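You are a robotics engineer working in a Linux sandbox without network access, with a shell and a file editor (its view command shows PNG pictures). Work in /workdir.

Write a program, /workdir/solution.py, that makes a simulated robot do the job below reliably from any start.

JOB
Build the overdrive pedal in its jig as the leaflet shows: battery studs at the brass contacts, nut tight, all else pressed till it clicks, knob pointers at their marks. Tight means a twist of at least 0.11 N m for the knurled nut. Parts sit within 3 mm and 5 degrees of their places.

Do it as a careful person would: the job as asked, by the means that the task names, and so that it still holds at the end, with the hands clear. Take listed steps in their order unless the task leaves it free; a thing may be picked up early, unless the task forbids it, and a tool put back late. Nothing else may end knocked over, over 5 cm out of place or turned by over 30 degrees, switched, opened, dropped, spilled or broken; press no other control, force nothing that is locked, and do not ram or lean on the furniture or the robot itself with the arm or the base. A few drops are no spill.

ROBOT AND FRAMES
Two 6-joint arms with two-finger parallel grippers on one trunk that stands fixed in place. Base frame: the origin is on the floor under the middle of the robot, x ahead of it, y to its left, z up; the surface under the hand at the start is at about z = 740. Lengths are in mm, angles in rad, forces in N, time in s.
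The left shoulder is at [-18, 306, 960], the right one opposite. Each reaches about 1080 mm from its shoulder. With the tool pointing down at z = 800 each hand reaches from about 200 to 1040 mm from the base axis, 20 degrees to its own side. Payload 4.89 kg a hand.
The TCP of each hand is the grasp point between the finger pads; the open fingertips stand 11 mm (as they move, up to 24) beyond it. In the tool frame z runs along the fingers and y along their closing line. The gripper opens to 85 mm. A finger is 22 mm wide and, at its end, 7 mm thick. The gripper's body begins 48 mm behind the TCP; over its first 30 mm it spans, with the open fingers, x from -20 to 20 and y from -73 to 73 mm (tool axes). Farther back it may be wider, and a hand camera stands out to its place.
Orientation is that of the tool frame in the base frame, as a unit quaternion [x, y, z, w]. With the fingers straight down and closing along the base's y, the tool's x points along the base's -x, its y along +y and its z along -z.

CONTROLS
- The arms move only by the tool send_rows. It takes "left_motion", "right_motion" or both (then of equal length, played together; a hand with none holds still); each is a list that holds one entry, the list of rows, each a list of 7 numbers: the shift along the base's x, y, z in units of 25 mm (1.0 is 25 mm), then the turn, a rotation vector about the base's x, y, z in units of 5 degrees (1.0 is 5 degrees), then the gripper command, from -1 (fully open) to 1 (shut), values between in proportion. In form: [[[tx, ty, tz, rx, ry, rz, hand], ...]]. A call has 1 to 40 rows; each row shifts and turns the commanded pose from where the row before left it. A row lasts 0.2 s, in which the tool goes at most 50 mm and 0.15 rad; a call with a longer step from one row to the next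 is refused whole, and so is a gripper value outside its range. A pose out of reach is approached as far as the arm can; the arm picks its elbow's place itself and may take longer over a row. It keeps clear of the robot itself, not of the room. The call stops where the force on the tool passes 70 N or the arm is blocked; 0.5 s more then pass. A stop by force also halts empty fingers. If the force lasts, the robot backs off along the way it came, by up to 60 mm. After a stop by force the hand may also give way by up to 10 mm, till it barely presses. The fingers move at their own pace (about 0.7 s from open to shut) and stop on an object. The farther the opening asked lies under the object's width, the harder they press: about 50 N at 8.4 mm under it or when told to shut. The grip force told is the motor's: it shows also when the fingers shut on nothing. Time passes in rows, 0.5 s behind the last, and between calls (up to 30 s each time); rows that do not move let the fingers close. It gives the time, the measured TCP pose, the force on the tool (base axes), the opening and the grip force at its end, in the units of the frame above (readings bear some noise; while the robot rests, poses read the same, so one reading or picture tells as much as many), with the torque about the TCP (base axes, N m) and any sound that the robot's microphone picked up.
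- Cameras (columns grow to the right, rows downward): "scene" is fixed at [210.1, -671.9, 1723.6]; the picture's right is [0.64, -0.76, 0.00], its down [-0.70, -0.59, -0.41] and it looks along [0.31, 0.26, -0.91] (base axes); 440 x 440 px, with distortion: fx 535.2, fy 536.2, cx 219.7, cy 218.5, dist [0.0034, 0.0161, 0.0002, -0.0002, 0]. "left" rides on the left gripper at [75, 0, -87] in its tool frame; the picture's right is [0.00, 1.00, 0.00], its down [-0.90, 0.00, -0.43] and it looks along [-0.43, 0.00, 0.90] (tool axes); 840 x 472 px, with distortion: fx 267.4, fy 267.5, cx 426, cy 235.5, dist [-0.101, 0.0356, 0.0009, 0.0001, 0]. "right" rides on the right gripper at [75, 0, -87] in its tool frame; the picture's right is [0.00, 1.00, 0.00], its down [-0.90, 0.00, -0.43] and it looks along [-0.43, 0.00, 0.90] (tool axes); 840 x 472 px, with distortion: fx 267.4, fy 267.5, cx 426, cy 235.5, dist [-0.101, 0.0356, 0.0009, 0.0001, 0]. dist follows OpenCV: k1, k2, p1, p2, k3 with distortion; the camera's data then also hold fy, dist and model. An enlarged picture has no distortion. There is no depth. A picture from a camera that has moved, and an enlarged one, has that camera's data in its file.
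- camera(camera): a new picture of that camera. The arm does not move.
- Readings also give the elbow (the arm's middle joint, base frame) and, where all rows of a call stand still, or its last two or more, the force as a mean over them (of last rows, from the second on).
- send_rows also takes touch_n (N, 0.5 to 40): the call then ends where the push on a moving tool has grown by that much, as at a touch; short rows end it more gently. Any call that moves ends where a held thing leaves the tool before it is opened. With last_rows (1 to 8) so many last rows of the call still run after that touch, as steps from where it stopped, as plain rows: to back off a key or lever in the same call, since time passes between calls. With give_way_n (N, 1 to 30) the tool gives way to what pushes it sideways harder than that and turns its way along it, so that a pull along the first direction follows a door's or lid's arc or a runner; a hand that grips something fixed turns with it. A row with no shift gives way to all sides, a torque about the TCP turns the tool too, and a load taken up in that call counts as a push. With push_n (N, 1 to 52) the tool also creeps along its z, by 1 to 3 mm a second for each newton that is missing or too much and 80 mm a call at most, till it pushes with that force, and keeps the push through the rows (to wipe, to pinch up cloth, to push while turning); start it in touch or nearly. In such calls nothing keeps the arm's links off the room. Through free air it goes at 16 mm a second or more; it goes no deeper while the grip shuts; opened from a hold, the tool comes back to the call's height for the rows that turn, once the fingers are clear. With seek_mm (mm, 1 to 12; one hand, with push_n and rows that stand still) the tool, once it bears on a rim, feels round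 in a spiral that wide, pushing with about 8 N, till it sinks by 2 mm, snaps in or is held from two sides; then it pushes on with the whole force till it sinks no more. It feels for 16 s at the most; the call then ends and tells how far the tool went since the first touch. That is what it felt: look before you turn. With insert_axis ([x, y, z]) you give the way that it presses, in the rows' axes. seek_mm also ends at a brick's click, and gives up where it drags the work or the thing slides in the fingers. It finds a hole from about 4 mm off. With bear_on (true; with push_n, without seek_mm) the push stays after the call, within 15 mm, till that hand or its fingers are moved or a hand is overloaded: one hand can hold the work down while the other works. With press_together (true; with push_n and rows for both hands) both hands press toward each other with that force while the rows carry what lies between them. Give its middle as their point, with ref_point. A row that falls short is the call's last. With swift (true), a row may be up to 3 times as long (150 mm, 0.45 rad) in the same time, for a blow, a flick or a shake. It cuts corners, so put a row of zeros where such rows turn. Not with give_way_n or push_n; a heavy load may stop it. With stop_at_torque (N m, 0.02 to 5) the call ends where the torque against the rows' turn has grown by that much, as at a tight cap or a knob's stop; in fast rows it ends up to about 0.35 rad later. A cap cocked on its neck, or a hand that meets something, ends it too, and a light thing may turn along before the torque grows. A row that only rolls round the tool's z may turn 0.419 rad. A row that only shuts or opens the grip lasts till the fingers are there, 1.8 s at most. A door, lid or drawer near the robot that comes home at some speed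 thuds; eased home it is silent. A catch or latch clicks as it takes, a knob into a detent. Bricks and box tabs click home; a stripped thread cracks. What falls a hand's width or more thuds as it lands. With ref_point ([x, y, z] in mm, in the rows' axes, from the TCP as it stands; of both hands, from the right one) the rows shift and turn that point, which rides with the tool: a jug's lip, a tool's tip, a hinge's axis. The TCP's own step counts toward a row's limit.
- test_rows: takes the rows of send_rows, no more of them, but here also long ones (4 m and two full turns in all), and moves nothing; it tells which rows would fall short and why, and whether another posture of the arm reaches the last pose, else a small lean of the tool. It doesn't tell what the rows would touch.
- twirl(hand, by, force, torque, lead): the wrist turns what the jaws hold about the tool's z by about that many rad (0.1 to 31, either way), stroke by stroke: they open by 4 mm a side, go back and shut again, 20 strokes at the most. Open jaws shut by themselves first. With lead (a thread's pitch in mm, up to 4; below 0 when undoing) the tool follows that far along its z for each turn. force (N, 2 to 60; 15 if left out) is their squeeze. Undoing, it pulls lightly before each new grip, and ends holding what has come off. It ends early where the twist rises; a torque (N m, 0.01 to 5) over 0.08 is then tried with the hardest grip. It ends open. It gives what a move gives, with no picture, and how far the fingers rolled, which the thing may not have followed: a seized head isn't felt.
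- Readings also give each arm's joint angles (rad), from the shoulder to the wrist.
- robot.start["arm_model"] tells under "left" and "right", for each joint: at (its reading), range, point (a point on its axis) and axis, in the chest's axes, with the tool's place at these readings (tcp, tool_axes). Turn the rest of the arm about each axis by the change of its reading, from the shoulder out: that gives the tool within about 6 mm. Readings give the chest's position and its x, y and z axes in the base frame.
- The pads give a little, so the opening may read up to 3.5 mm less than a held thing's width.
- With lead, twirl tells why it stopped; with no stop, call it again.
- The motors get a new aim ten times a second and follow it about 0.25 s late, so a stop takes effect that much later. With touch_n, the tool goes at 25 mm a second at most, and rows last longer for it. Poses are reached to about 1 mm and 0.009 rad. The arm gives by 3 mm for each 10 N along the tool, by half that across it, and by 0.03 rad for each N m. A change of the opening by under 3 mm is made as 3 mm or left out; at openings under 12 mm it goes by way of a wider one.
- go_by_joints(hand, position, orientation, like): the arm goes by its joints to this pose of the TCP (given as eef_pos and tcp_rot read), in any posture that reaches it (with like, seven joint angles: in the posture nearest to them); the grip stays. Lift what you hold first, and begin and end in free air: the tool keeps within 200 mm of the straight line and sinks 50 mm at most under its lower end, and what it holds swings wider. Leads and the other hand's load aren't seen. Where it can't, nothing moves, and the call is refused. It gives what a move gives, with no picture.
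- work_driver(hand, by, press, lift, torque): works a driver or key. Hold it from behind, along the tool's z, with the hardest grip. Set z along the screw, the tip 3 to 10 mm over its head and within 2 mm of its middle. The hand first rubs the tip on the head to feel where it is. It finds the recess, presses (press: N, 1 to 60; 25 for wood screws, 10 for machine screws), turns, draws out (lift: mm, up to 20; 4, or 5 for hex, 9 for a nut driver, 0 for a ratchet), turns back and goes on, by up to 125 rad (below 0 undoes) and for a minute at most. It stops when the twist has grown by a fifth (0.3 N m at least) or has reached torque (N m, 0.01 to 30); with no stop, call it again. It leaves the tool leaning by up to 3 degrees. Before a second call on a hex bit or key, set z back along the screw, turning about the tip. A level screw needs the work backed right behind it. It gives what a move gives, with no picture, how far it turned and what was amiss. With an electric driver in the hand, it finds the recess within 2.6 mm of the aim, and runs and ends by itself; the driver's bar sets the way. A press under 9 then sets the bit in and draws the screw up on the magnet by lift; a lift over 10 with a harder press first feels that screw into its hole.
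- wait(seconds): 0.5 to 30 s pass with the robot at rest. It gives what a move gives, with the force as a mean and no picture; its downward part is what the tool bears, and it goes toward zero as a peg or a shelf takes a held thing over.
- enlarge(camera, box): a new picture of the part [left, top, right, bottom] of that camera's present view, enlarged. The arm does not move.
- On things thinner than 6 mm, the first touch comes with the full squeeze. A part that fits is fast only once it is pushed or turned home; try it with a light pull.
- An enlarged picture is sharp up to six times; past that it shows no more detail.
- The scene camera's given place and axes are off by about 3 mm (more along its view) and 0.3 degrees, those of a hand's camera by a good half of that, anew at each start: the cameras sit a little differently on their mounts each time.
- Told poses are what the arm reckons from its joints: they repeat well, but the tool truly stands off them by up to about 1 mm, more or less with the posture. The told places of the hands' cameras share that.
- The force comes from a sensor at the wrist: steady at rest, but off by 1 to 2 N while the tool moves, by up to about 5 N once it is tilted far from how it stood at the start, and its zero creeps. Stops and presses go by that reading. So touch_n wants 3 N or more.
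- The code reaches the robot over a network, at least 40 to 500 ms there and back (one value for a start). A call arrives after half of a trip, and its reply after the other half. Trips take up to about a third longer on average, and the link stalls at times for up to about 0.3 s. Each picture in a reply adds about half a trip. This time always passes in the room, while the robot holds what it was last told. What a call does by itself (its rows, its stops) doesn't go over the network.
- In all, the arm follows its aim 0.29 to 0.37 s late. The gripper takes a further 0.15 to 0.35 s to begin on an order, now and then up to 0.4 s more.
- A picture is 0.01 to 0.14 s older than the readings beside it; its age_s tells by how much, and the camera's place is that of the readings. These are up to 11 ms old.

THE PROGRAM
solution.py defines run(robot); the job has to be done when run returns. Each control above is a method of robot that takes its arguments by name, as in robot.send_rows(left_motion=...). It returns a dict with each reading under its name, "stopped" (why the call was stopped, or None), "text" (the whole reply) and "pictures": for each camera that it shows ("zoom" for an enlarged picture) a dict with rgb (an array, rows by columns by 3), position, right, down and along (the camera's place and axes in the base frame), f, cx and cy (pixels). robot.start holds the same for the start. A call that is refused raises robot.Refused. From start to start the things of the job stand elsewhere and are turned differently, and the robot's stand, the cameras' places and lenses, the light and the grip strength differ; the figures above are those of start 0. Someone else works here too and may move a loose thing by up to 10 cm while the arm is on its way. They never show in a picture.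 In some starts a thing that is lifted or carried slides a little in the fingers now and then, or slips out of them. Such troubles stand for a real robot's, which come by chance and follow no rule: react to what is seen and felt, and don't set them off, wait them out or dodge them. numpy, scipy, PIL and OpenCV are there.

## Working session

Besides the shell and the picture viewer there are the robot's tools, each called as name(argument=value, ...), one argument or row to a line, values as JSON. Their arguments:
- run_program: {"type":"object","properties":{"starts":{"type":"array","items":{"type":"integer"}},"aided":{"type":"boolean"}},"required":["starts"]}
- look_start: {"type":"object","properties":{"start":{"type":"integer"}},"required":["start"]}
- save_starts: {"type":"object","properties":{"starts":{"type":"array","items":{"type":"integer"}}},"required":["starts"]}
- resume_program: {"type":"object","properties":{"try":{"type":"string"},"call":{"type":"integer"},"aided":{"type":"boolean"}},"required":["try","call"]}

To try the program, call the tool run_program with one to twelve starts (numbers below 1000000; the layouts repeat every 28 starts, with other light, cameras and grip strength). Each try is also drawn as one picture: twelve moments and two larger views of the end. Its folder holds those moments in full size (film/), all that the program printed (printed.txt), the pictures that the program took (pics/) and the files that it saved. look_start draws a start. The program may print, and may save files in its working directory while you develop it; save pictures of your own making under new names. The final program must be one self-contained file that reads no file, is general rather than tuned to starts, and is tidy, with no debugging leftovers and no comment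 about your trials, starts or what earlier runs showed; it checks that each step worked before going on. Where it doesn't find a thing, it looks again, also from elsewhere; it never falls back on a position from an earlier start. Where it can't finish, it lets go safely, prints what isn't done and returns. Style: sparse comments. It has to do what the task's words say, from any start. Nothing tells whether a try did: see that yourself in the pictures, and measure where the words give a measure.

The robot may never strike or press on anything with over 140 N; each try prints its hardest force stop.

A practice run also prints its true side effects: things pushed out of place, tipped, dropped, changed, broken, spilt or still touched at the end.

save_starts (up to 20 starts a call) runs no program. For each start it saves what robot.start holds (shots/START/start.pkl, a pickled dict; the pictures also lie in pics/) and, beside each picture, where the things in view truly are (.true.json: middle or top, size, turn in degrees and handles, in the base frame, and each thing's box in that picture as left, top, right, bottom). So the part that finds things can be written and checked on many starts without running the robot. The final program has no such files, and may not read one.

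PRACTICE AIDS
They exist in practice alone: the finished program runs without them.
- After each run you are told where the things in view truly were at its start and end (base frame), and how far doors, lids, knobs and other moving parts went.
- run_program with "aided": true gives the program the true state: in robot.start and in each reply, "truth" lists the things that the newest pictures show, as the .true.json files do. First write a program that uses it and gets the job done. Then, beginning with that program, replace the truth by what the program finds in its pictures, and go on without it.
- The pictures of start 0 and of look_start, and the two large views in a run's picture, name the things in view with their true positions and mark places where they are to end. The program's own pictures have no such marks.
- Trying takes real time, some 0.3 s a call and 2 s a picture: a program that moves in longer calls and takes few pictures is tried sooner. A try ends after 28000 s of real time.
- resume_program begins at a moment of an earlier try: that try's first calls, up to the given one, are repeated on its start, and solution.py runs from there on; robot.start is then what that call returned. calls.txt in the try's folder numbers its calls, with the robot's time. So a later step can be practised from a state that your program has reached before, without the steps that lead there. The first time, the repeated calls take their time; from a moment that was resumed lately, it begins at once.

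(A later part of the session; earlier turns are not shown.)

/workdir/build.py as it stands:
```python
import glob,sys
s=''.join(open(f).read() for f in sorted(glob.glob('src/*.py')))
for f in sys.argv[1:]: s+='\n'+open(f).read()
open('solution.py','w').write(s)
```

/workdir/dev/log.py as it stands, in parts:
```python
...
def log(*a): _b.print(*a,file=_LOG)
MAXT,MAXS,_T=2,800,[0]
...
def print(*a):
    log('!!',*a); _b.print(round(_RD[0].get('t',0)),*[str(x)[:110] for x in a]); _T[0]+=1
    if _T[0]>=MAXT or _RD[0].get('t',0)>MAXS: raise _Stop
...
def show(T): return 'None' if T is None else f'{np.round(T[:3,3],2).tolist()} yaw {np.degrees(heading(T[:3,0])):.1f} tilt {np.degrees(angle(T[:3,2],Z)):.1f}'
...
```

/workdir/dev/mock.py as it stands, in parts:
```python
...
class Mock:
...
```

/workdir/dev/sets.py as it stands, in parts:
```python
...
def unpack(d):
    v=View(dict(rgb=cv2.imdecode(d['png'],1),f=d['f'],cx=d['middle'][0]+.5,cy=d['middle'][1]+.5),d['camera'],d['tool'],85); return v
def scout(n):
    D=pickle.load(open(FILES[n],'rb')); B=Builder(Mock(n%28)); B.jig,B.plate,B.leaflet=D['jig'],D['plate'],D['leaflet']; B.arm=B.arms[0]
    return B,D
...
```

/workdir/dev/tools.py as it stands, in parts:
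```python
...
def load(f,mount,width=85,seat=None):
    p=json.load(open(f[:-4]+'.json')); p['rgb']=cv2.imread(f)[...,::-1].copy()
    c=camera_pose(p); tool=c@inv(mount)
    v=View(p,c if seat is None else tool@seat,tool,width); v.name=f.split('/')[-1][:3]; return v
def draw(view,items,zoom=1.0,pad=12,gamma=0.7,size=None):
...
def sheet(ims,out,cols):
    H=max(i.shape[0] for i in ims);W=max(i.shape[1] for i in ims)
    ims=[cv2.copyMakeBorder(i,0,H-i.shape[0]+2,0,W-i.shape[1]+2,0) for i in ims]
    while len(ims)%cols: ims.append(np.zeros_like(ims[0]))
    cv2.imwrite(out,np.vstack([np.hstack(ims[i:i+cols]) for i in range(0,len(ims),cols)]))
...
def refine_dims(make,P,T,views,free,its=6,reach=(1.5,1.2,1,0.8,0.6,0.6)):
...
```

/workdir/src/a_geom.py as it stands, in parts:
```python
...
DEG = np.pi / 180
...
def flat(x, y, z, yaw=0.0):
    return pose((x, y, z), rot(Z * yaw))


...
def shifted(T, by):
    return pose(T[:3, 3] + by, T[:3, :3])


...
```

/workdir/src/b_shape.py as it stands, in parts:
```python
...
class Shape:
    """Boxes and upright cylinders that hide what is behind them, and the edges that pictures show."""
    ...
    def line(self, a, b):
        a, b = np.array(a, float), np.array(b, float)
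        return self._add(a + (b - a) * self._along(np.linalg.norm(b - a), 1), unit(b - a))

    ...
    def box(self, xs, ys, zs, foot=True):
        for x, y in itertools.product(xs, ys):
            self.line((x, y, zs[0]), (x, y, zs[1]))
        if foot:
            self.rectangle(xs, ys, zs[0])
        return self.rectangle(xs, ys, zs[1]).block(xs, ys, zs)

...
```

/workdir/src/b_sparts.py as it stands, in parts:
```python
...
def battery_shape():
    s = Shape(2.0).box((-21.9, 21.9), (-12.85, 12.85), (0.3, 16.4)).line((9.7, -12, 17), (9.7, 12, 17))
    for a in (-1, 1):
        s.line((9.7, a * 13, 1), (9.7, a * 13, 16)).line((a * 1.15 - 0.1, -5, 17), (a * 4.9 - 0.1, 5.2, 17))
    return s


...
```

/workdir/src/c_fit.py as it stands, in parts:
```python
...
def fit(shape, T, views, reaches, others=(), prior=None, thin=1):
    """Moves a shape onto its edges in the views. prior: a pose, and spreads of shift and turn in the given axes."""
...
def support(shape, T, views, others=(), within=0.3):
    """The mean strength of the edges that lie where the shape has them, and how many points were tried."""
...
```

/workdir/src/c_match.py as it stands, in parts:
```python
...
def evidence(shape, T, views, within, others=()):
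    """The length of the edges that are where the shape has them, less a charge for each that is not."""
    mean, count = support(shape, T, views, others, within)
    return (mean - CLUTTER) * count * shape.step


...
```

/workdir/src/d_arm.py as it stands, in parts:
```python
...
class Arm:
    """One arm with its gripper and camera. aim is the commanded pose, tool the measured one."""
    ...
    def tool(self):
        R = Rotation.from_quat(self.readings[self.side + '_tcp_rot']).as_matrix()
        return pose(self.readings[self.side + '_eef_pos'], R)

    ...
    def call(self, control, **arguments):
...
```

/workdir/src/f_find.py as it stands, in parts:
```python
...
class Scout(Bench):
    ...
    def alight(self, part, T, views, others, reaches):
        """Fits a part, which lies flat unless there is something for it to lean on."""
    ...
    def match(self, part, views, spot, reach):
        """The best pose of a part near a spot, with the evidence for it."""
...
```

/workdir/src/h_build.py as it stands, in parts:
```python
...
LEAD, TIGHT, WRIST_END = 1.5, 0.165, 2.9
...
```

```bash
cd /workdir && cat src/h_build.py dev/log.py; cat tmp/t37.py
```

```text
# ---------------------------------------------------------------- building

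LEAD, TIGHT, WRIST_END = 1.5, 0.165, 2.9


class Builder(Planner):
    """Takes each part to its seat. held is the pose of the part in the hand, in the tool's frame."""

    def __init__(self, robot):
        super().__init__(robot)
        self.part = self.grasp = self.held = None

    def hold(self, held):
        self.held = held
        self.load = None if held is None else apply(held, self.part.shape.points[::3])

    def holding(self):
        return self.held is not None and -4 < self.arm.width - self.grasp.width < 2.5

    def rise(self, height):
        arm = self.arm
        goal = shifted(arm.aim, upward(arm.aim) * height)
        stopped = arm.move(goal, step=5, touch_n=12)['stopped']
        if stopped and self.held is None and np.linalg.norm(arm.force) < 5:
            stopped = arm.move(goal, step=5, touch_n=12)['stopped']
        if stopped:
            raise Trouble(f'lifting ended early: {stopped}')

    def pick(self, part, grasp):
        arm = grasp.arm
        self.take_up(arm)
        self.travel(shifted(grasp.pick, upward(grasp.pick) * 45), grasp.opening)
        views, others = [arm.view(part.centre, part.radius + 8)], self.surroundings(part)
        T = fit(part.shape, part.pose, views, (2, 1.2, 0.8), others, (part.pose, (1.5, 1.5, 0.1, 0.003, 0.003, 0.005), np.eye(3)))
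        if support(part.shape, T, views, others, 0.4)[0] < 0.35:
            raise Trouble('it is no longer where it was seen')
        goal = shifted(grasp.pick, apply(T, part.shape.centre) - part.centre)
        arm.move(shifted(goal, upward(goal) * 35), goal, step=5, touch_n=7)
        if np.linalg.norm((arm.tool - goal)[:3, 3]) > 2.5:
            raise Trouble('the fingers met something')
        arm.trim(goal, 0.7)
        arm.set_width(0)
        astray = inv(arm.tool) @ goal
        self.part, self.grasp, part.doubt = part, grasp, 8.0
        self.hold(shifted(astray, -Y * astray[1, 3]) @ inv(grasp.tool))
        if not self.holding():
            raise Trouble('the grasp missed')
        part.pose = None
        self.rise(20)

    def let_go(self, width):
        """Opens where the part stands and lifts the hand clear of it."""
        arm = self.arm
        if np.linalg.norm(arm.force) > 4:
            arm.push(2)
        arm.set_width(width)
        self.hold(None)
        self.rise(45)

    def put_down(self, P):
        arm, part = self.arm, self.part
        goal = P @ inv(self.held)
        self.travel(shifted(goal, Z * 16))
        arm.move(shifted(goal, -Z * 2.5), step=2, touch_n=4)
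        P = arm.tool @ self.held
        part.pose, part.doubt = turn(rotvec(swing(P[:3, :3] @ part.rest(P), Z)), apply(P, part.shape.centre)) @ P, 7.0
        self.let_go(self.grasp.width + 8.5)

    def sight_plate(self, others=()):
        """Takes the plate's pose anew from where the hand stands."""
        view = self.arm.view(self.plate[:3, 3] + Z * self.built.centre[2], 75)
        prior = self.plate, (1, 1, 0.15, 0.002, 0.002, 0.005), np.eye(3)
        T = fit(self.built, self.plate, [view], (2, 1.2, 0.7), others, prior)
        if support(self.built, T, [view], others, 0.4)[0] < 0.25:
            raise Trouble('the plate is not where it was')
        self.plate = T

    def sight_held(self):
        """Takes the held part's pose anew; tells whether it is still as it was grasped."""
        arm, shape = self.arm, self.part.shape
        views = [arm.view(apply(arm.tool @ self.held, shape.centre), self.part.radius + 10)]
        tool = views[0].tool
        P, axes, spin = tool @ self.held, tool[:3, :3], 0.1 if self.part.round else 0.02
        kept = fit(shape, P, views, (2, 1.2, 0.7), prior=(P, (1, 0.4, 0.03, 0.001, 0.001, spin), axes))
        starts = [tool @ turn(Y * a, Z * 15) @ shifted(self.held, X * x) for a in (-0.15, 0, 0.15) for x in (-4, 0, 4)]
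        slid = max((fit(shape, T, views, (4, 2.5, 1.5, 0.8), prior=(T, (4, 0.4, 3, 0.002, 0.2, spin), axes)) for T in starts),
                   key=lambda T: support(shape, T, views, within=0.4)[0])
        scores = [support(shape, T, views, within=0.4)[0] for T in (kept, slid)]
        firm = scores[1] < 1.25 * scores[0] + 0.03
        self.hold(inv(tool) @ (kept if firm else slid))
        return firm and scores[0] > 0.2 and np.linalg.norm(apply(kept, shape.centre) - apply(P, shape.centre)) < 2.5

    def height(self, seat):
        """How far the held part is above its seat."""
        return (inv(self.plate @ seat) @ self.arm.tool @ self.held)[2, 3]

    def lower(self, seat):
        """Lines the held part up over its seat and brings it down till it bears there."""
        arm, part = self.arm, self.part
        hover = shifted(self.plate @ seat @ inv(self.held), Z * (CROSSING - seat[2, 3] + 1))
        self.travel(hover @ pose(Y * 65 * (part.radius > 40)))
        if not self.sight_held() and self.setbacks < 3:
            raise Trouble('it has slipped in the fingers')
        self.sight_plate([(part.shape, arm.tool @ self.held)])
        goal = self.plate @ seat @ inv(self.held)
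        self.travel(shifted(goal, Z * (part.lead_in + 3)))
        arm.trim(shifted(goal, Z * (part.lead_in + 3)), 0.7)
        for _ in range(3):
            arm.move(shifted(goal, -Z * 1.5), step=2.5, touch_n=6)
            if not self.holding():
                raise Trouble('it has left the fingers')
            if self.height(seat) > part.catch + 2:
                arm.push(8)
            if self.height(seat) < part.catch + 2:
                return
            arm.send([arm.aim] * 3, push_n=10, seek_mm=2.5)
            goal = pose((*arm.aim[:2, 3], goal[2, 3]), goal[:3, :3])
        raise Trouble('it does not go down to its seat')

    def push_home(self, forces, snaps):
        """Pushes harder and harder till the count of clicks is reached."""
        for force in forces:
            if self.arm.snaps < snaps:
                self.arm.push(force)
        return self.arm.snaps >= snaps

    def press(self, part, seat, snaps):
        """Presses a part that lies in its place home with the fingertips."""
        arm, (point, width) = self.arm, part.press
        far, spot = heading(self.plate[:3, 1]), apply(self.plate @ seat, point)
        poses = [pose(spot + Z * fingertip(width), hand_axes(far + a * np.pi / 2)) for a in range(4)]
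        poses = [T for T in poses if self.gaps(apply(shifted(T, Z * 1.5), finger_points(width))).min() > 0.3
                 and arm.kin.reaches(shifted(T, Z * 45))]
        if not poses:
            return False
        goal = min(poses, key=lambda T: abs(arm.kin.inverse(T)[5] - arm.kin.inverse(arm.aim)[5]))
        self.travel(shifted(goal, Z * 48), width)
        arm.trim(shifted(goal, Z * 48), 0.7)
        arm.move(shifted(goal, -Z * 2), step=4, touch_n=6)
        if abs(arm.tool[2, 3] - goal[2, 3] - part.catch) < 2.5 and not self.push_home((18, 30, 42, 52), snaps):
            arm.move(shifted(arm.aim, -Z * 3.5), step=1.2)
        arm.push(2)
        self.rise(48)
        return arm.snaps >= snaps

    def twist(self):
        return np.mean([self.arm.call('wait', seconds=0.5) and self.arm.twist for _ in range(3)])

    def regrip(self, axis, tip):
        """Lets the nut go, rolls the wrist back and takes it again; gives the torque reading of the free hand."""
        arm = self.arm
        arm.push(1, 2)
        arm.set_width(self.grasp.width + 8)
        arm.roll(-WRIST_END - arm.wrist)
        goal = pose((*axis, tip + fingertip(self.grasp.width)), hand_axes(heading(-arm.tool[:3, 0])))
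        arm.move(goal)
        arm.trim(goal, 0.7)
        zero = self.twist()
        arm.set_width(0)
        if not self.holding():
            raise Trouble('the nut is not between the fingers')
        return zero

    def screw(self, seat):
        """Turns the nut down stroke by stroke, slowly at the last, till it is tight."""
        arm, part = self.arm, self.part
        arm.push(6)
        axis, floor = arm.tool[:2, 3], apply(self.plate, seat[:3, 3])[2]
        to_go, zero = part.catch / LEAD * 2 * np.pi, None
        while to_go > -5 * np.pi:
            if zero is None or arm.wrist > WRIST_END - 0.1:
                zero = self.regrip(axis, floor + part.tip + max(to_go, 0) * LEAD / (2 * np.pi))
            before, free = arm.wrist, WRIST_END - arm.wrist
            if to_go > 4.5:
                reply = arm.roll(min(free, to_go - 4), push_n=6, stop_at_torque=0.12)
            else:
                reply = arm.roll(min(free, 2), 0.1, push_n=6, stop_at_torque=0.08)
            to_go -= arm.wrist - before
            if reply['stopped'] or arm.twist - zero > 0.1:
                if arm.wrist > WRIST_END - 0.5:
                    zero = self.regrip(axis, floor + part.tip + max(to_go, 0) * LEAD / (2 * np.pi))
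                for _ in range(14):
                    twist = self.twist() - zero
                    if twist > TIGHT:
                        return
                    if twist < 0.04 and _ > 2:
                        break
                    arm.roll(0.035, push_n=6)
        raise Trouble('the nut does not get tight')

    def sits(self, part, seat, spare=0.0):
        """Looks whether a part sits in its place, or at most spare above it."""
        self.sight_plate([(part.shape, self.plate @ seat)])
        S, others = self.plate @ seat, [(self.built, self.plate)]
        views = [self.arm.view(apply(S, part.shape.centre), part.radius + 8)]
        T = fit(part.shape, S, views, (3, 2, 1.2, 0.7), others, (S, (0.2, 0.2, 3, 0.004, 0.004, 0.1), np.eye(3)))
        off = inv(S) @ T
        seen = support(part.shape, T, views, others, 0.4)[0]
        return seen > 0.3 and np.linalg.norm(off[:3, 3]) < 2.8 + spare and np.linalg.norm(rotvec(off)) < 5 * DEG

    def fit_in(self, part, grasp, seat):
        arm, snaps = self.arm, self.arm.snaps + 1
        self.lower(seat)
        if part.name == 'nut':
            self.screw(seat)
        elif part.name == 'battery':
            arm.push(8)
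        elif not self.push_home((10,) if part.name == 'board' else (12, 22, 32, 42, 52), snaps) and part.press is None:
            raise Trouble('it did not click')
        part.pose, part.doubt = self.plate @ seat, 0.0
        part.fast = part.name == 'nut' or arm.snaps >= snaps
        self.let_go(grasp.release)
        self.finish(part, seat)

    def finish(self, part, seat):
        """Sees to it that a part that has been let go on its seat is home."""
        if not part.fast and part.press is not None:
            if not self.sits(part, seat, part.catch):
                raise Trouble('it does not lie on its seat')
            part.fast = self.press(part, seat, self.arm.snaps + 1)
            if not part.fast:
                raise Trouble('it did not click')
        if not self.sits(part, seat):
            raise Trouble('it does not sit in its place')
        part.fitted = True
        self.built.include(part.shape, seat[:3, 3])

    def relocate(self, part):
        """Sets a part down in the open, nearer to upright; tells whether a way to do so was found."""
        plans = [self.to_mat(part, arm) for arm in self.arms]
        _, grasp, P = max(plans, key=lambda plan: plan[0] + 3 * (plan[1] is not None and plan[1].arm is self.arm))
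        if grasp is not None:
            self.pick(part, grasp)
            self.put_down(P)
        return grasp is not None

    def advance(self, part):
        """One step toward having a part fitted."""
        if part.fast:
            return self.finish(part, part.seat)
        self.inspect(part)
        for arm in sorted(self.arms, key=lambda arm: arm is not self.arm):
            plan = self.to_seat(part, arm)
            if plan:
                self.pick(part, plan[0])
                return self.fit_in(part, *plan)
        if not self.relocate(part):
            near = min(self.loose(part), key=lambda p: np.linalg.norm(p.centre - part.centre) - p.radius, default=None)
            if near is not None:
                self.inspect(near)
            if near is None or not self.relocate(near):
                raise Trouble('no way to grasp it was found')

    def recover(self):
        """Frees the hand after a mishap; what it still holds goes back on the mat."""
        arm, part = self.arm, self.part
        if self.holding():
            if np.linalg.norm(arm.force) > 4:
                arm.move(arm.tool)
            self.rise(part.lead_in + 10)
            up = (self.grasp.pick @ inv(self.grasp.tool))[2, :3]
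            P = self.landing(part, self.grasp, Z if up[2] > 0.5 else up, self.free_spots(part, arm))
            if P is None:
                raise Trouble('there is no room to set it down')
            return self.put_down(P)
        if self.held is not None:
            if part.pose is None:
                part.pose, part.doubt = arm.tool @ self.held, 18.0
                part.pose[2, 3] = TABLE + MAT_THICK
            self.hold(None)
            arm.set_width(max(self.grasp.opening, arm.width + 4.5))
        self.rise(30)

    def install(self, part):
        self.setbacks = 0
        for _ in range(14):
            try:
                if self.held is not None:
                    self.recover()
                self.advance(part)
            except Lost:
                raise Trouble(f'the {part.name} was not found')
            except Trouble as trouble:
                print(f'{part.name}: {trouble}')
                self.setbacks += 1
                try:
                    self.recover()
                    self.refit_jig()
                except Trouble as further:
                    print(f'{part.name}: {further}')
            if part.fitted:
                return
        raise Trouble(f'the {part.name} could not be fitted')

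    def withdraw(self):
        """Leaves the hands empty and clear of the work."""
        arm = self.arm
        if arm is not None:
            if self.holding():
                arm.move(shifted(arm.aim, -Z * 150), step=4, touch_n=4)
                self.let_go(self.grasp.width + 8)
            arm.move(shifted(arm.aim, Z * 80), step=5, touch_n=12)


def run(robot):
    builder = Builder(robot)
    try:
        builder.look_round(robot.start)
        for part in builder.parts:
            builder.install(part)
    except Trouble as trouble:
        print(f'stopping: {trouble}')
    builder.withdraw()
    missing = [part.name for part in builder.parts if not part.fitted]
    print('not done: ' + ', '.join(missing) if missing else 'the pedal is built')

# ---- development logging
import time as _time, builtins as _b
_LOG=open('log.txt','w',buffering=1)
_RD=[{}]; _N=[0]; _PIC=[0]; _TRUTH={}
_LONG=dict(zip(['board','chip','battery','cover','nut','cap','red knob','blue knob','yellow knob'],['circuit board','amplifier chip','block battery','pedal cover','knurled nut','foot switch cap','red knob','blue knob','yellow knob']))
def log(*a): _b.print(*a,file=_LOG)
MAXT,MAXS,_T=2,800,[0]
class _Stop(BaseException): pass
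def print(*a):
    log('!!',*a); _b.print(round(_RD[0].get('t',0)),*[str(x)[:110] for x in a]); _T[0]+=1
    if _T[0]>=MAXT or _RD[0].get('t',0)>MAXS: raise _Stop
_run=run
def run(robot):
    try: _run(robot)
    except _Stop: robot.camera(camera='right')
def show(T): return 'None' if T is None else f'{np.round(T[:3,3],2).tolist()} yaw {np.degrees(heading(T[:3,0])):.1f} tilt {np.degrees(angle(T[:3,2],Z)):.1f}'
def _tr(p):
    t=_TRUTH.get(_LONG[p.name]); return '' if t is None else f" TRUE {t['centre']} yaw {t['yaw']} tilt {t['tilt']}"
_call=Arm.call
def _logged(self,control,**k):
    r=_call(self,control,**k); _N[0]+=1; _RD[0]=self.readings
    for t in r.get('truth',[]): _TRUTH[t['name']]=t
    if r.get('pictures'): _PIC[0]+=1
    rows=k.get(self.side+'_motion',[[]])[0]
    more=' | '.join(l.replace('the force on the tool changed by as much as was asked','TOUCH').split('; the commanded')[0][:140] for l in r['text'].split('\n') if l and not l.startswith(('left','right','chest','t:','truth','zoom')))
    T=self.tool
    if self.readings['t']>MAXS: print('out of time')
    log(f"   #{_N[0]} t{self.readings['t']:.1f} {self.side[0]} {control}", len(rows) or '', {a:b for a,b in k.items() if 'motion' not in a} or '',
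        *([] if r.get('pictures') else [np.round(T[:3,3],1).tolist(), f'lean {np.degrees(angle(T[:3,2],-Z)):.0f} q6 {self.wrist:.2f} F', self.force.tolist(), f'M {self.twist:.2f} w {self.width}', more]))
    return r
Arm.call=_logged
def _wrap(cls,name,after):
    f=getattr(cls,name)
    def g(self,*a,**k):
        t0=_time.process_time(); log('>',name,*[x.name for x in a if isinstance(x,Part)]); r=f(self,*a,**k); log('<',name,f'cpu {_time.process_time()-t0:.1f}',after(self,r,*a)); return r
    setattr(cls,name,g)
def _where(p): return 'None' if p.pose is None else f'{np.round(p.centre,1).tolist()}'+show(p.pose).split(']')[1]
def _g(g): return 'None' if g is None else f'{g.arm.side} w {g.width} open {g.opening:.1f} tool {show(g.tool)} pick lean {np.degrees(angle(g.pick[:3,2],-Z)):.0f}'
_wrap(Scout,'find_jig',lambda s,r,*a:show(s.jig))
_wrap(Scout,'calibrate',lambda s,r,*a:show(s.plate)+' mount '+str(np.round((s.arm.mount-s.arm.told_mount)[:3,3],2)))
_wrap(Scout,'refit_jig',lambda s,r,*a:show(s.jig))
_wrap(Scout,'locate',lambda s,r,*a:'leaflet '+show(s.leaflet)+''.join(f'\n      {p.name} {_where(p)}{_tr(p)}' for p in s.parts if not p.fitted))
_wrap(Scout,'close_look',lambda s,r,p:f'{r} {_where(p)}{_tr(p)}')
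_wrap(Planner,'to_seat',lambda s,r,*a:_g(r and r[0]))
_wrap(Planner,'to_mat',lambda s,r,*a:f'{r[0]:.1f} {_g(r[1])} -> {show(r[2])}')
_wrap(Builder,'pick',lambda s,r,*a:show(s.held))
_wrap(Builder,'put_down',lambda s,r,*a:_where(s.part))
_wrap(Builder,'sight_held',lambda s,r:f'{r} {show(s.held)} centre {np.round(apply(s.arm.tool@s.held,s.part.shape.centre),1)}{_tr(s.part)}')
_wrap(Builder,'sight_plate',lambda s,r,*a:show(s.plate))
_wrap(Builder,'lower',lambda s,r,seat:show(inv(s.plate@seat)@s.arm.tool@s.held))
_wrap(Builder,'press',lambda s,r,*a:r)
_wrap(Builder,'screw',lambda s,r,*a:r)
_wrap(Builder,'sits',lambda s,r,p,*a:f'{r}{_tr(p)}')
_wrap(Builder,'recover',lambda s,r:'')
_support,_depth=support,[0]
def support(shape,T,views,others=(),within=0.3):
    r=_support(shape,T,views,others,within)
    import sys as _s
    who=_s._getframe(1).f_code.co_name
    if who in ('close_look','pick','sits','find_jig','sight_held','sight_plate'): log(f'      support in {who}: {r[0]:.2f} of {r[1]} at',show(T))
    return r
from dev.sets import *
s=knob_shape(); E=[]
for n,name,T,C in pickle.load(open('tmp/knobs.pkl','rb')):
    if 'knob' in name:
        for d in C['views']:
            U=fit(s,T,[unpack(d)],(1.5,1,0.6,0.4),prior=(T,(2,2,0.03,0.001,0.001,0.1),np.eye(3))); E.append(np.degrees(wrap(heading(U[:3,0])-C['truth']['yaw']*DEG)))
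print(np.std(E),np.abs(E).max())
m=Mock(1); A=Arm(m,'right',m.r); seat=shifted(A.told_mount,np.array([0.82,-1.29,0.59]))
fs=sorted(glob.glob('runs/017_start1/pics/*zoom.png')); calls=[l for l in open('runs/017_start1/log.txt') if 'enlarge' in l]
print(len(fs),len(calls)); ims=[]; b=battery_shape()
for k,P,Q,w in (('#86',flat(422.04,-470.35,771.29,-90.4*DEG),flat(420.67,-470.95,768.67,-89.6*DEG),44),('#102',flat(423.88,-470.52,772.19,-90.4*DEG),flat(425.5,-470.65,770.04,-90.4*DEG),45.6)):
    f=fs[[i for i,l in enumerate(calls) if k+' ' in l][0]]; v=load(f,A.told_mount,w,seat)
    ims+=[draw(v,[(b,P)],size=600,pad=30),draw(v,[(b,Q)],size=600,pad=30)]
sheet(ims,'tmp/m.png',2)
```

```bash
cd /workdir && cat dev/tools.py dev/sets.py tmp/t31.py; python3 build.py; grep -n "battery" runs/017_start1/log.txt | head -30
```

```text
import sys,json,glob,time
sys.path.insert(0,'/workdir')
from solution import *
def load(f,mount,width=85,seat=None):
    p=json.load(open(f[:-4]+'.json')); p['rgb']=cv2.imread(f)[...,::-1].copy()
    c=camera_pose(p); tool=c@inv(mount)
    v=View(p,c if seat is None else tool@seat,tool,width); v.name=f.split('/')[-1][:3]; return v
def draw(view,items,zoom=1.0,pad=12,gamma=0.7,size=None):
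    im=(255*(view.rgb[...,::-1]/255.)**gamma).astype(np.uint8)
    trs=[]
    for it in items:
        t=Trace(view,it[0],it[1],it[2] if len(it)>2 else ())
        if len(t.points): t.lay(it[1]); trs.append(t)
    if trs:
        uv=np.vstack([t.uv for t in trs]); lo=np.maximum(uv.min(0)-pad,0).astype(int); hi=(uv.max(0)+pad).astype(int)
    else: lo=np.array([0,0]); hi=np.array(im.shape[1::-1])
    im=im[lo[1]:hi[1],lo[0]:hi[0]]
    if size: zoom=size/max(im.shape[:2])
    im=cv2.resize(im,None,fx=zoom,fy=zoom,interpolation=cv2.INTER_CUBIC)
    for k,t in enumerate(trs):
        for u in t.uv:
            q=((u-lo+0.5)*zoom-0.5)*16; cv2.circle(im,(int(q[0]),int(q[1])),14,[(255,0,255),(0,255,0),(0,128,255)][k%3],-1,cv2.LINE_AA,4)
    return im
def sheet(ims,out,cols):
    H=max(i.shape[0] for i in ims);W=max(i.shape[1] for i in ims)
    ims=[cv2.copyMakeBorder(i,0,H-i.shape[0]+2,0,W-i.shape[1]+2,0) for i in ims]
    while len(ims)%cols: ims.append(np.zeros_like(ims[0]))
    cv2.imwrite(out,np.vstack([np.hstack(ims[i:i+cols]) for i in range(0,len(ims),cols)]))
def show(T): return f'{np.round(T[:3,3],2)} yaw {np.degrees(heading(T[:3,0])):.2f} tilt {np.degrees(angle(T[:3,2],Z)):.2f}'
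def refine_dims(make,P,T,views,free,its=6,reach=(1.5,1.2,1,0.8,0.6,0.6)):
    P=dict(P)
    for it in range(its):
        s=make(P); T=fit(s,T,views,[reach[it]],prior=(pose(T[:3,3],swing(T[:3,2],Z)@T[:3,:3]),(20,20,0.001,.001,.001,.4),np.eye(3)))
        H=np.eye(len(free)+3)*0.5; g=np.zeros(len(free)+3)
        for v in views:
            eye=apply(inv(T),v.eye); p0,t0=s.edges(eye)
            tr=Trace(v,s,T)
            if len(tr.points)<4: continue
            idx=[int(np.argmin(np.abs(p0-p).sum(1))) for p in tr.points]
            off,st=tr.search(T,reach[it]); pull=tr.pull()
            J=[]
            for k in free:
                Q=dict(P); Q[k]+=1e-4; p1,_=make(Q).edges(eye)
                J.append((((p1-p0)[idx]/1e-4)@T[:3,:3].T*pull).sum(1))
            J=np.column_stack(J+[pull[:,0],pull[:,1],np.cross(tr.world-T[:3,3],pull)[:,2]]); W=J.T*trust(off,st,reach[it]*1.5); H+=W@J; g+=W@off
        d=np.linalg.solve(H,g)
        for k,x in zip(free,d): P[k]+=x
        T=shifted(turn(Z*d[-1],T[:3,3])@T,(d[-3],d[-2],0))
    return P,T
import pickle
from dev.tools import *
from dev.mock import Mock
from dev.world import LONG
FILES={int(f.split('start')[1].split('/')[0]):f for f in sorted(glob.glob('/workdir/runs/*/set.pkl'))}
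def unpack(d):
    v=View(dict(rgb=cv2.imdecode(d['png'],1),f=d['f'],cx=d['middle'][0]+.5,cy=d['middle'][1]+.5),d['camera'],d['tool'],85); return v
def scout(n):
    D=pickle.load(open(FILES[n],'rb')); B=Builder(Mock(n%28)); B.jig,B.plate,B.leaflet=D['jig'],D['plate'],D['leaflet']; B.arm=B.arms[0]
    return B,D
def err(p,T,t):
    if T is None: return 999,0,0
    c=apply(T,p.shape.centre); tilt=np.degrees(angle(T[:3,2],Z)); per={'chip':180,'nut':1,'cap':1}.get(p.name,360)
    dy=(np.degrees(heading(T[:3,0]))-t['yaw']+per/2)%per-per/2
    return np.linalg.norm((c-t['centre'])[:2]),tilt-(t['tilt'] or 0),dy if not t['tilt'] else 0
from dev.sets import *
for n in [int(a) for a in sys.argv[1:]] or FILES:
    B,D=scout(n); out=[]
    for p in B.parts: p.pose,p.doubt=D['close'][p.name]['prior'],2.
    for p in B.parts:
        C=D['close'][p.name]; views=[unpack(d) for d in C['views']]
        if np.linalg.norm(p.centre-C['truth']['centre'])>8: out.append(p.name+' moved'); continue
        _,T=B.match(p,views,p.centre,5+p.doubt+p.cell)
        s,c=support(p.shape,T,views,B.surroundings(p),0.4); e=err(p,T,C['truth'])
        bad=e[0]>1.8 or abs(e[1])>4 or abs(e[2])>2.5
        out.append(f"{p.name[:4]} {s:.2f}"+(f" **{e[0]:.1f},{e[1]:.0f},{e[2]:.1f}**" if bad else ''))
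    print(n,' | '.join(out),flush=True)
33:      battery [408.3, -189.3, 759.0] yaw 146.5 tilt 0.0 TRUE [407.0, -189.0, 759.0] yaw 147.0 tilt 0
140:> close_look battery
147:> to_seat battery
149:> pick battery
165:!! battery: it has slipped in the fingers
175:> close_look battery
182:> to_seat battery
184:> pick battery
209:> sits battery
```

View /workdir/tmp/m.png

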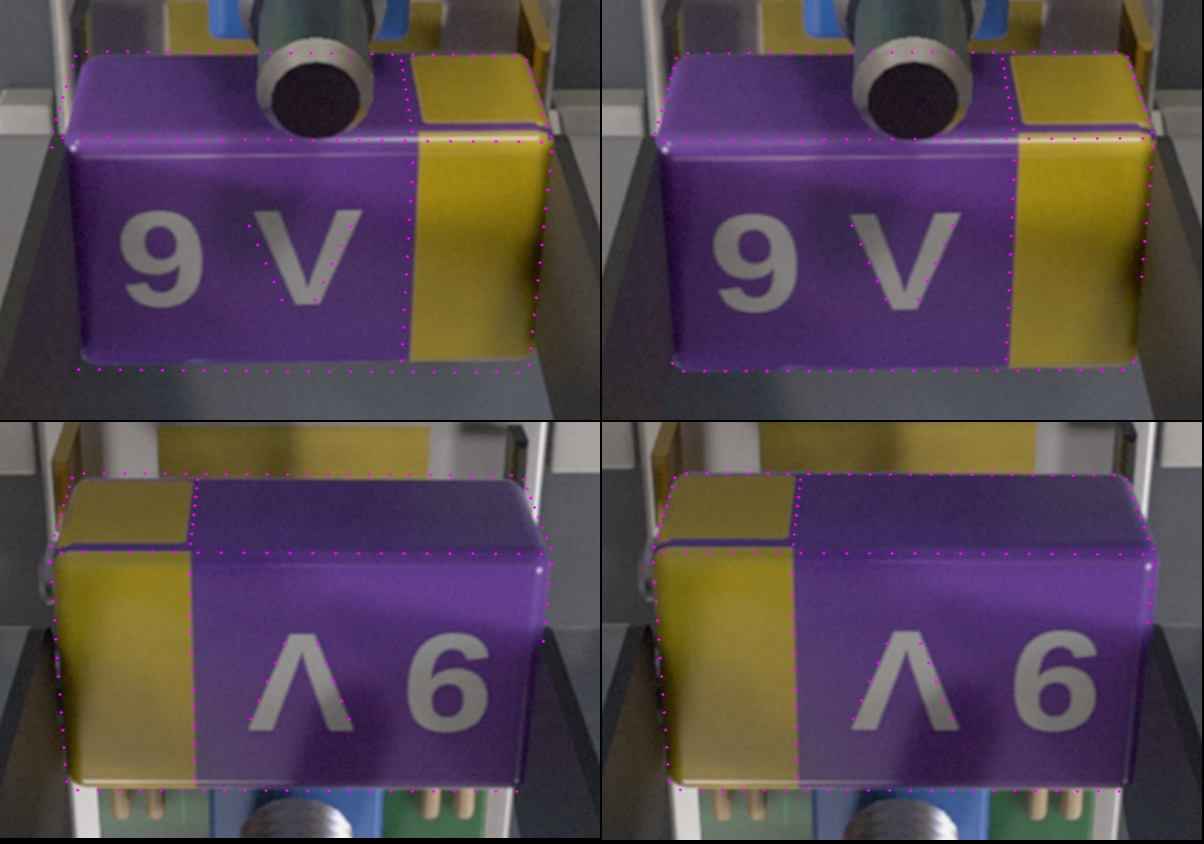

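```bash
cd /workdir && cat > tmp/t38.py <<'E'
from dev.sets import *
m=Mock(1); A=Arm(m,'right',m.r); seat=shifted(A.told_mount,np.array([0.82,-1.29,0.59]))
fs=sorted(glob.glob('runs/017_start1/pics/*zoom.png')); calls=[l for l in open('runs/017_start1/log.txt') if 'enlarge' in l]
def make(P):
    a,b,lo,hi,k,top=[P[x] for x in 'a b lo hi k top'.split()]
    s = Shape(2.0).box((-a, a), (-b, b), (lo, hi)).line((k, -12, top), (k, 12, top))
    for q in (-1, 1):
        s.line((k, q * (b+.15), 1), (k, q * (b+.15), 16)).line((q * 1.15 - 0.1, -5, top), (q * 4.9 - 0.1, 5.2, top))
    return s
P0=dict(a=21.9,b=12.85,lo=.3,hi=16.4,k=9.7,top=17)
ims=[]
for k,P,w in (('#86',flat(420.9,-470.35,771.29,-90.4*DEG),44),('#102',flat(423.88,-470.52,772.19,-90.4*DEG),45.6)):
    f=fs[[i for i,l in enumerate(calls) if k+' ' in l][0]]; v=load(f,A.told_mount,w,seat)
    for P1 in (P0,dict(P0,a=21.6,b=12.6,hi=16.1,lo=.5,top=16.6),dict(P0,a=21.5,b=12.5,hi=16.0,lo=.6,top=16.4)):
        s=make(P1); axes=v.tool[:3,:3]
        kept=fit(s,P,[v],(2,1.2,.7),prior=(P,(1,1,.03,.001,.001,.02),axes))
        slid=fit(s,kept,[v],(2.5,1.5,.8),prior=(kept,(4,1,3,.002,.2,.02),axes))
        print(k,show(kept),round(support(s,kept,[v],within=.4)[0],2),'|',show(slid),round(support(s,slid,[v],within=.4)[0],2))
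        ims.append(draw(v,[(s,kept)],size=500,pad=30))
    print(refine_dims(make,P0,kept,[v],['a','b','k'])[0])
sheet(ims,'tmp/m.png',3)
E
./py tmp/t38.py; sed -n 140,215p runs/017_start1/log.txt | grep -v enlarge | cut -c1-220
```

```text
#86 [ 421.82 -470.9   771.29] yaw -89.84 tilt 0.00 0.44 | [ 420.44 -471.22  768.45] yaw -89.73 tilt 0.34 0.59
#86 [ 422.23 -471.08  771.29] yaw -90.19 tilt 0.00 0.57 | [ 421.65 -471.15  770.24] yaw -89.65 tilt 0.49 0.64
#86 [ 422.37 -471.09  771.29] yaw -89.90 tilt 0.00 0.63 | [ 422.09 -471.12  770.92] yaw -89.64 tilt 0.53 0.64
{'a': np.float64(21.354092246445635), 'b': np.float64(12.181711810859621), 'lo': 0.3, 'hi': 16.4, 'k': np.float64(9.638377833123116), 'top': 17}
#102 [ 423.81 -470.42  772.19] yaw -90.34 tilt 0.00 0.5 | [ 425.54 -470.55  770.1 ] yaw -90.34 tilt 1.59 0.61
#102 [ 424.02 -470.49  772.19] yaw -90.43 tilt 0.00 0.59 | [ 424.3  -470.53  772.07] yaw -90.28 tilt 1.36 0.61
#102 [ 423.94 -470.52  772.19] yaw -90.28 tilt 0.00 0.58 | [ 423.85 -470.53  772.74] yaw -90.20 tilt 1.25 0.61
{'a': np.float64(21.699540389188194), 'b': np.float64(12.358332575597489), 'lo': 0.3, 'hi': 16.4, 'k': np.float64(9.693958543783335), 'top': 17}
> close_look battery
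   #75 t109.0 r send_rows 5  [434.4, -287.7, 858.6] lean 0 q6 -0.00 F [0.6, -1.1, -0.1] M -0.00 w 85.2 
   #77 t110.8 r send_rows 5  [434.2, -87.4, 858.1] lean 0 q6 0.46 F [0.1, -0.9, 0.1] M -0.01 w 85.2 
      support in close_look: 0.59 of 298 at [407.58, -189.43, 750.85] yaw 146.3 tilt 0.0
< close_look cpu 0.5 True [407.6, -189.4, 759.5] yaw 146.3 tilt 0.0 TRUE [407.0, -189.0, 759.0] yaw 147.0 tilt 0
> to_seat battery
< to_seat cpu 0.7 right w 46 open 56.5 tool [1.0, 0.0, 32.35] yaw 90.0 tilt 180.0 pick lean 0
> pick battery
   #79 t114.2 r send_rows 8  [407.3, -189.2, 828.4] lean 0 q6 -0.72 F [0.2, -0.3, 0.6] M 0.00 w 56.4 
      support in pick: 0.61 of 138 at [407.51, -189.61, 750.82] yaw 146.4 tilt 0.0
   #81 t117.0 r send_rows 10 {'touch_n': 7} [407.4, -189.6, 783.5] lean 0 q6 -0.72 F [0.5, -0.4, 0.6] M -0.01 w 56.4 
   #82 t117.8 r send_rows 1  [406.3, -189.5, 783.5] lean 0 q6 -0.73 F [0.2, -0.1, 0.8] M -0.01 w 56.4 
   #83 t119.9 r send_rows 1  [406.8, -189.7, 784.3] lean 0 q6 -0.73 F [0.2, -1.0, 4.9] M 0.00 w 44.0 
   #84 t121.3 r send_rows 4 {'touch_n': 12} [406.7, -189.3, 803.5] lean 0 q6 -0.73 F [-0.5, -0.4, 0.0] M -0.03 w 44.0 
< pick cpu 0.1 [-0.72, -1.14, 32.68] yaw 90.3 tilt 179.7
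> lower
   #85 t128.8 r send_rows 34  [422.6, -470.6, 804.5] lean 0 q6 2.62 F [-0.5, -1.1, 0.6] M 0.01 w 44.0 
> sight_held
      support in sight_held: 0.41 of 126 at [422.04, -470.35, 771.29] yaw -90.4 tilt 0.2
      support in sight_held: 0.59 of 115 at [420.67, -470.95, 768.67] yaw -89.6 tilt 0.8
< sight_held cpu 0.1 False [-2.08, -0.16, 35.3] yaw 89.9 tilt 179.0 centre [ 420.8 -470.5  777.8] TRUE [422.0, -472.0, 779.0] yaw -90.0 tilt 1
!! battery: it has slipped in the fingers
> recover
   #87 t130.7 r send_rows 5 {'touch_n': 12} [423.5, -470.9, 825.2] lean 0 q6 2.62 F [0.0, -0.1, -0.5] M -0.02 w 44.0 
> put_down
   #88 t138.3 r send_rows 34  [416.0, -563.4, 802.6] lean 1 q6 -1.70 F [0.1, 0.0, 0.6] M 0.02 w 44.0 
   #89 t141.2 r send_rows 10 {'touch_n': 4} [415.8, -562.7, 784.6] lean 1 q6 -1.71 F [0.3, -1.4, 0.6] M 0.01 w 44.0 stopped in row 10 (right hand): TOUCH
   #90 t142.4 r send_rows 1  [415.8, -562.7, 784.6] lean 1 q6 -1.71 F [0.0, -0.7, 0.6] M 0.01 w 54.7 
   #91 t144.8 r send_rows 9 {'touch_n': 12} [416.2, -562.5, 829.4] lean 1 q6 -1.71 F [-0.6, -0.6, 0.4] M -0.00 w 54.7 
< put_down cpu 0.1 [416.7, -561.4, 757.9] yaw 146.2 tilt 0.0
< recover cpu 0.2 
> close_look battery
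   #92 t147.1 r send_rows 8  [442.5, -660.0, 857.9] lean 0 q6 -0.87 F [0.0, 0.0, 1.0] M 0.00 w 84.8 
   #94 t148.9 r send_rows 5  [442.4, -459.8, 857.1] lean 0 q6 -0.46 F [-0.3, -0.8, -0.3] M -0.00 w 84.8 
      support in close_look: 0.52 of 298 at [416.11, -562.8, 750.4] yaw 146.2 tilt 0.0
< close_look cpu 0.5 True [416.1, -562.8, 759.1] yaw 146.2 tilt 0.0 TRUE [415.0, -562.0, 759.0] yaw 146.0 tilt 0
> to_seat battery
< to_seat cpu 0.7 right w 46 open 56.5 tool [1.0, 7.2, 32.35] yaw -90.0 tilt 180.0 pick lean 0
> pick battery
   #96 t154.2 r send_rows 17  [412.5, -569.4, 828.1] lean 0 q6 1.40 F [-0.7, 0.4, 0.6] M 0.00 w 56.8 
      support in pick: 0.63 of 138 at [416.49, -562.54, 750.37] yaw 146.2 tilt 0.1
   #98 t156.9 r send_rows 10 {'touch_n': 7} [412.1, -568.2, 783.2] lean 0 q6 1.40 F [0.6, -0.5, 1.1] M 0.02 w 56.8 
   #99 t158.8 r send_rows 1  [412.1, -568.2, 783.4] lean 0 q6 1.40 F [0.2, -0.8, 0.5] M 0.02 w 45.6 
   #100 t160.2 r send_rows 4 {'touch_n': 12} [411.5, -567.6, 802.8] lean 0 q6 1.40 F [0.1, -0.6, -1.1] M -0.01 w 45.6 
< pick cpu 0.1 [7.06, 0.91, 32.85] yaw -89.8 tilt 179.7
> lower
   #101 t164.9 r send_rows 19  [430.9, -471.4, 804.7] lean 0 q6 -0.50 F [-0.5, -0.5, 0.2] M 0.00 w 45.6 
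> sight_held
      support in sight_held: 0.51 of 130 at [423.88, -470.52, 772.19] yaw -90.4 tilt 0.3
      support in sight_held: 0.60 of 129 at [425.5, -470.65, 770.04] yaw -90.4 tilt 1.6
< sight_held cpu 0.1 True [7.23, 0.89, 32.85] yaw -89.7 tilt 179.7 centre [ 423.7 -470.4  780.5] TRUE [424.0, -472.0, 781.0] yaw -90.0 tilt 0
> sight_plate
< sight_plate cpu 0.0 [466.9, -470.76, 750.64] yaw -90.1 tilt 0.1
   #104 t166.0 r send_rows 1  [430.7, -471.2, 801.9] lean 0 q6 -0.51 F [-0.6, -0.6, -0.1] M -0.00 w 45.6 
   #105 t168.3 r send_rows 7 {'touch_n': 6} [430.1, -470.9, 789.0] lean 0 q6 -0.51 F [0.7, -0.6, 1.4] M 0.01 w 45.6 stopped in row 7 (right hand): TOUCH
< lower cpu 0.2 [0.3, -0.15, 1.09] yaw 0.2 tilt 0.2
   #106 t169.8 r send_rows 4 {'push_n': 8} [430.1, -470.9, 788.9] lean 0 q6 -0.51 F [-0.4, 0.0, 6.6] M -0.01 w 45.6 
   #107 t171.2 r send_rows 4 {'push_n': 2} [430.1, -471.0, 789.1] lean 0 q6 -0.51 F [-0.2, -0.6, 3.5] M -0.00 w 45.6 
   #108 t172.4 r send_rows 1  [430.3, -471.2, 788.0] lean 0 q6 -0.51 F [0.0, -0.3, 0.9] M 0.00 w 54.4 
   #109 t174.9 r send_rows 9 {'touch_n': 12} [430.1, -471.0, 833.6] lean 0 q6 -0.51 F [-0.9, -0.6, -0.4] M 0.01 w 54.4 
> sits battery
> sight_plate
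< sight_plate cpu 0.0 [466.67, -470.76, 750.58] yaw -89.9 tilt 0.1
      support in sits: 0.63 of 117 at [422.89, -470.08, 755.89] yaw -89.7 tilt 0.1
< sits cpu 0.1 True TRUE [423.0, -472.0, 764.0] yaw -90.0 tilt 0
```

```bash
cd /workdir && python3 - <<'E'
import re
p='src/b_sparts.py'; s=open(p).read()
s=s.replace("""    s = Shape(2.0).box((-21.9, 21.9), (-12.85, 12.85), (0.3, 16.4)).line((9.7, -12, 17), (9.7, 12, 17))
    for a in (-1, 1):
        s.line((9.7, a * 13, 1), (9.7, a * 13, 16)).line((a * 1.15 - 0.1, -5, 17), (a * 4.9 - 0.1, 5.2, 17))""",
"""    s = Shape(2.0).box((-21.55, 21.55), (-12.5, 12.5), (0.3, 16.05)).line((9.7, -12, 16.5), (9.7, 12, 16.5))
    for a in (-1, 1):
        s.line((9.7, a * 12.7, 1), (9.7, a * 12.7, 16)).line((a * 1.15 - 0.1, -5, 16.5), (a * 4.9 - 0.1, 5.2, 16.5))""")
open(p,'w').write(s)
p='src/h_build.py'; s=open(p).read()
s=s.replace("""        return np.mean([self.arm.call('wait', seconds=0.5) and self.arm.twist for _ in range(3)])
""","""        readings = []
        for _ in range(3):
            self.arm.call('wait', seconds=0.5)
            readings.append(self.arm.twist)
        return np.mean(readings)
""")
s=s.replace("""                for _ in range(14):
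                    twist = self.twist() - zero
                    if twist > TIGHT:
                        return
                    if twist < 0.04 and _ > 2:""","""                for nudges in range(14):
                    twist = self.twist() - zero
                    if twist > TIGHT:
                        return
                    if twist < 0.04 and nudges > 2:""")
open(p,'w').write(s)
p='dev/log.py'; s=open(p).read()
s=s.replace("MAXT,MAXS,_T=2,800,[0]","MAXT,MAXS,_T=4,900,[0]")
open(p,'w').write(s)
E
python3 build.py; export OMP_NUM_THREADS=1; (./py tmp/t31.py 28 29 30 31 32 33 35 36 37 > tmp/o1.txt 2>&1 &  ./py tmp/t31.py 38 39 40 41 42 43 44 45 46 > tmp/o2.txt 2>&1; wait); cat tmp/o1.txt tmp/o2.txt
```

```text
28 boar 0.50 | chip 0.67 | batt 0.64 | cove 0.75 | nut 0.80 | cap 0.70 | red  0.70 | blue 0.61 | yell 0.73
29 boar 0.52 | chip 0.58 | batt 0.58 | cove 0.64 | nut 0.70 | cap 0.62 | red  0.64 | blue 0.60 | yell 0.67
30 boar 0.47 | chip 0.45 | batt 0.52 | cove 0.58 | nut 0.63 | cap 0.53 | red  0.57 | blue 0.55 | yell 0.57
31 boar 0.45 | chip 0.53 | batt 0.60 | cove 0.59 | nut 0.61 | cap 0.62 | red  0.59 | blue 0.61 | yell 0.64
32 boar 0.45 | chip 0.67 | batt 0.55 | cove 0.62 | nut 0.68 | cap 0.63 | red  0.59 | blue 0.66 | yell 0.66
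33 boar 0.46 | chip 0.58 | batt 0.62 | cove 0.51 | nut 0.60 | cap 0.63 | red  0.66 | blue 0.57 | yell 0.60
35 boar 0.54 | chip 0.58 | batt 0.64 | cove 0.69 | nut 0.76 | cap 0.66 | red  0.67 | blue 0.63 | yell 0.69
36 boar 0.48 | chip 0.50 | batt 0.50 | cove 0.65 | nut 0.67 | cap 0.56 | red  0.63 | blue 0.57 | yell 0.55
37 boar 0.51 | chip 0.65 | batt 0.68 | cove 0.59 | nut 0.65 | cap 0.67 | red  0.64 | blue 0.64 | yell 0.66
38 boar 0.43 | chip 0.49 | batt 0.52 **1.8,0,-0.2** | cove 0.65 | nut 0.64 | cap 0.53 | red  0.56 | blue 0.56 | yell 0.64
39 boar 0.49 | chip 0.58 | batt 0.51 **2.1,0,0.3** | cove 0.66 | nut 0.73 | cap 0.58 | red  0.65 | blue 0.59 | yell 0.67
40 boar 0.57 | chip 0.81 | batt 0.68 **2.1,0,0.1** | cove 0.77 | nut 0.75 | cap 0.70 | red  0.77 | blue 0.71 | yell 0.75
41 boar 0.54 | chip 0.67 | batt 0.63 | cove 0.72 | nut 0.78 | cap 0.72 | red  0.65 | blue 0.71 | yell 0.73
42 boar 0.49 | chip 0.64 | batt 0.63 | cove 0.67 | nut 0.78 | cap 0.69 | red  0.70 | blue 0.69 | yell 0.74
43 boar 0.49 | chip 0.57 | batt 0.63 | cove 0.67 | nut 0.69 | cap 0.64 | red  0.70 | blue 0.65 | yell 0.64
44 boar 0.50 | chip 0.51 | batt 0.56 | cove 0.57 | nut 0.59 | cap 0.61 | red  0.63 | blue 0.55 | yell 0.65
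45 boar 0.52 | chip 0.69 | batt 0.58 **0.4,180,0.5** | cove 0.72 | nut 0.77 | cap 0.76 | red  0.72 | blue 0.63 | yell 0.63
46 boar 0.57 | chip 0.66 | batt 0.64 | cove 0.69 | nut 0.80 | cap 0.72 | red  0.68 | blue 0.71 | yell 0.75
```

```bash
cd /workdir && cat > tmp/t39.py <<'E'
from dev.sets import *
ims=[]
for n in (45,40,44):
    B,D=scout(n)
    for p in B.parts: p.pose,p.doubt=D['close'][p.name]['prior'],2.
    p=B.parts[2]; C=D['close'][p.name]; views=[unpack(d) for d in C['views']]
    _,T=B.match(p,views,p.centre,5+p.doubt+p.cell); print(show(T),C['truth'])
    for U in (T,T@p.twins[3]):
        U=B.alight(p,U,views,[],(2.2,1.4,.9)); print(evidence(p.shape,U,views,.35),show(U))
    ims+=[draw(v,[(p.shape,T)],size=450,pad=20) for v in views]
sheet(ims,'tmp/m.png',2)
E
./py tmp/t39.py
```

```text
[639.57 117.09 767.26] yaw 78.52 tilt 179.97 {'name': 'block battery', 'centre': [640.0, 117.0, 759.0], 'size': [46.0, 26.0, 17.0], 'yaw': 78.0, 'tilt': 0, 'foot_top_z': [751.0, 768.0]}
171.71815176467865 [639.57 117.1  767.26] yaw 78.52 tilt 179.97
169.84489035744855 [639.55 117.05 750.89] yaw 78.49 tilt 0.03
[356.94 289.4  752.22] yaw 42.10 tilt 0.07 {'name': 'block battery', 'centre': [359.0, 290.0, 759.0], 'size': [46.0, 26.0, 17.0], 'yaw': 42.0, 'tilt': 0, 'foot_top_z': [751.0, 768.0]}
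277.2319175071936 [356.94 289.4  752.22] yaw 42.10 tilt 0.07
221.46372251036408 [357.   289.48 768.53] yaw 41.98 tilt 179.92
[ 457.42 -141.97  750.82] yaw 13.08 tilt 0.00 {'name': 'block battery', 'centre': [459.0, -142.0, 759.0], 'size': [46.0, 26.0, 17.0], 'yaw': 13.0, 'tilt': 0, 'foot_top_z': [751.0, 768.0]}
204.47062013820232 [ 457.42 -141.97  750.82] yaw 13.08 tilt 0.00
150.2235784370104 [ 457.37 -141.95  767.29] yaw 13.23 tilt 179.99
```

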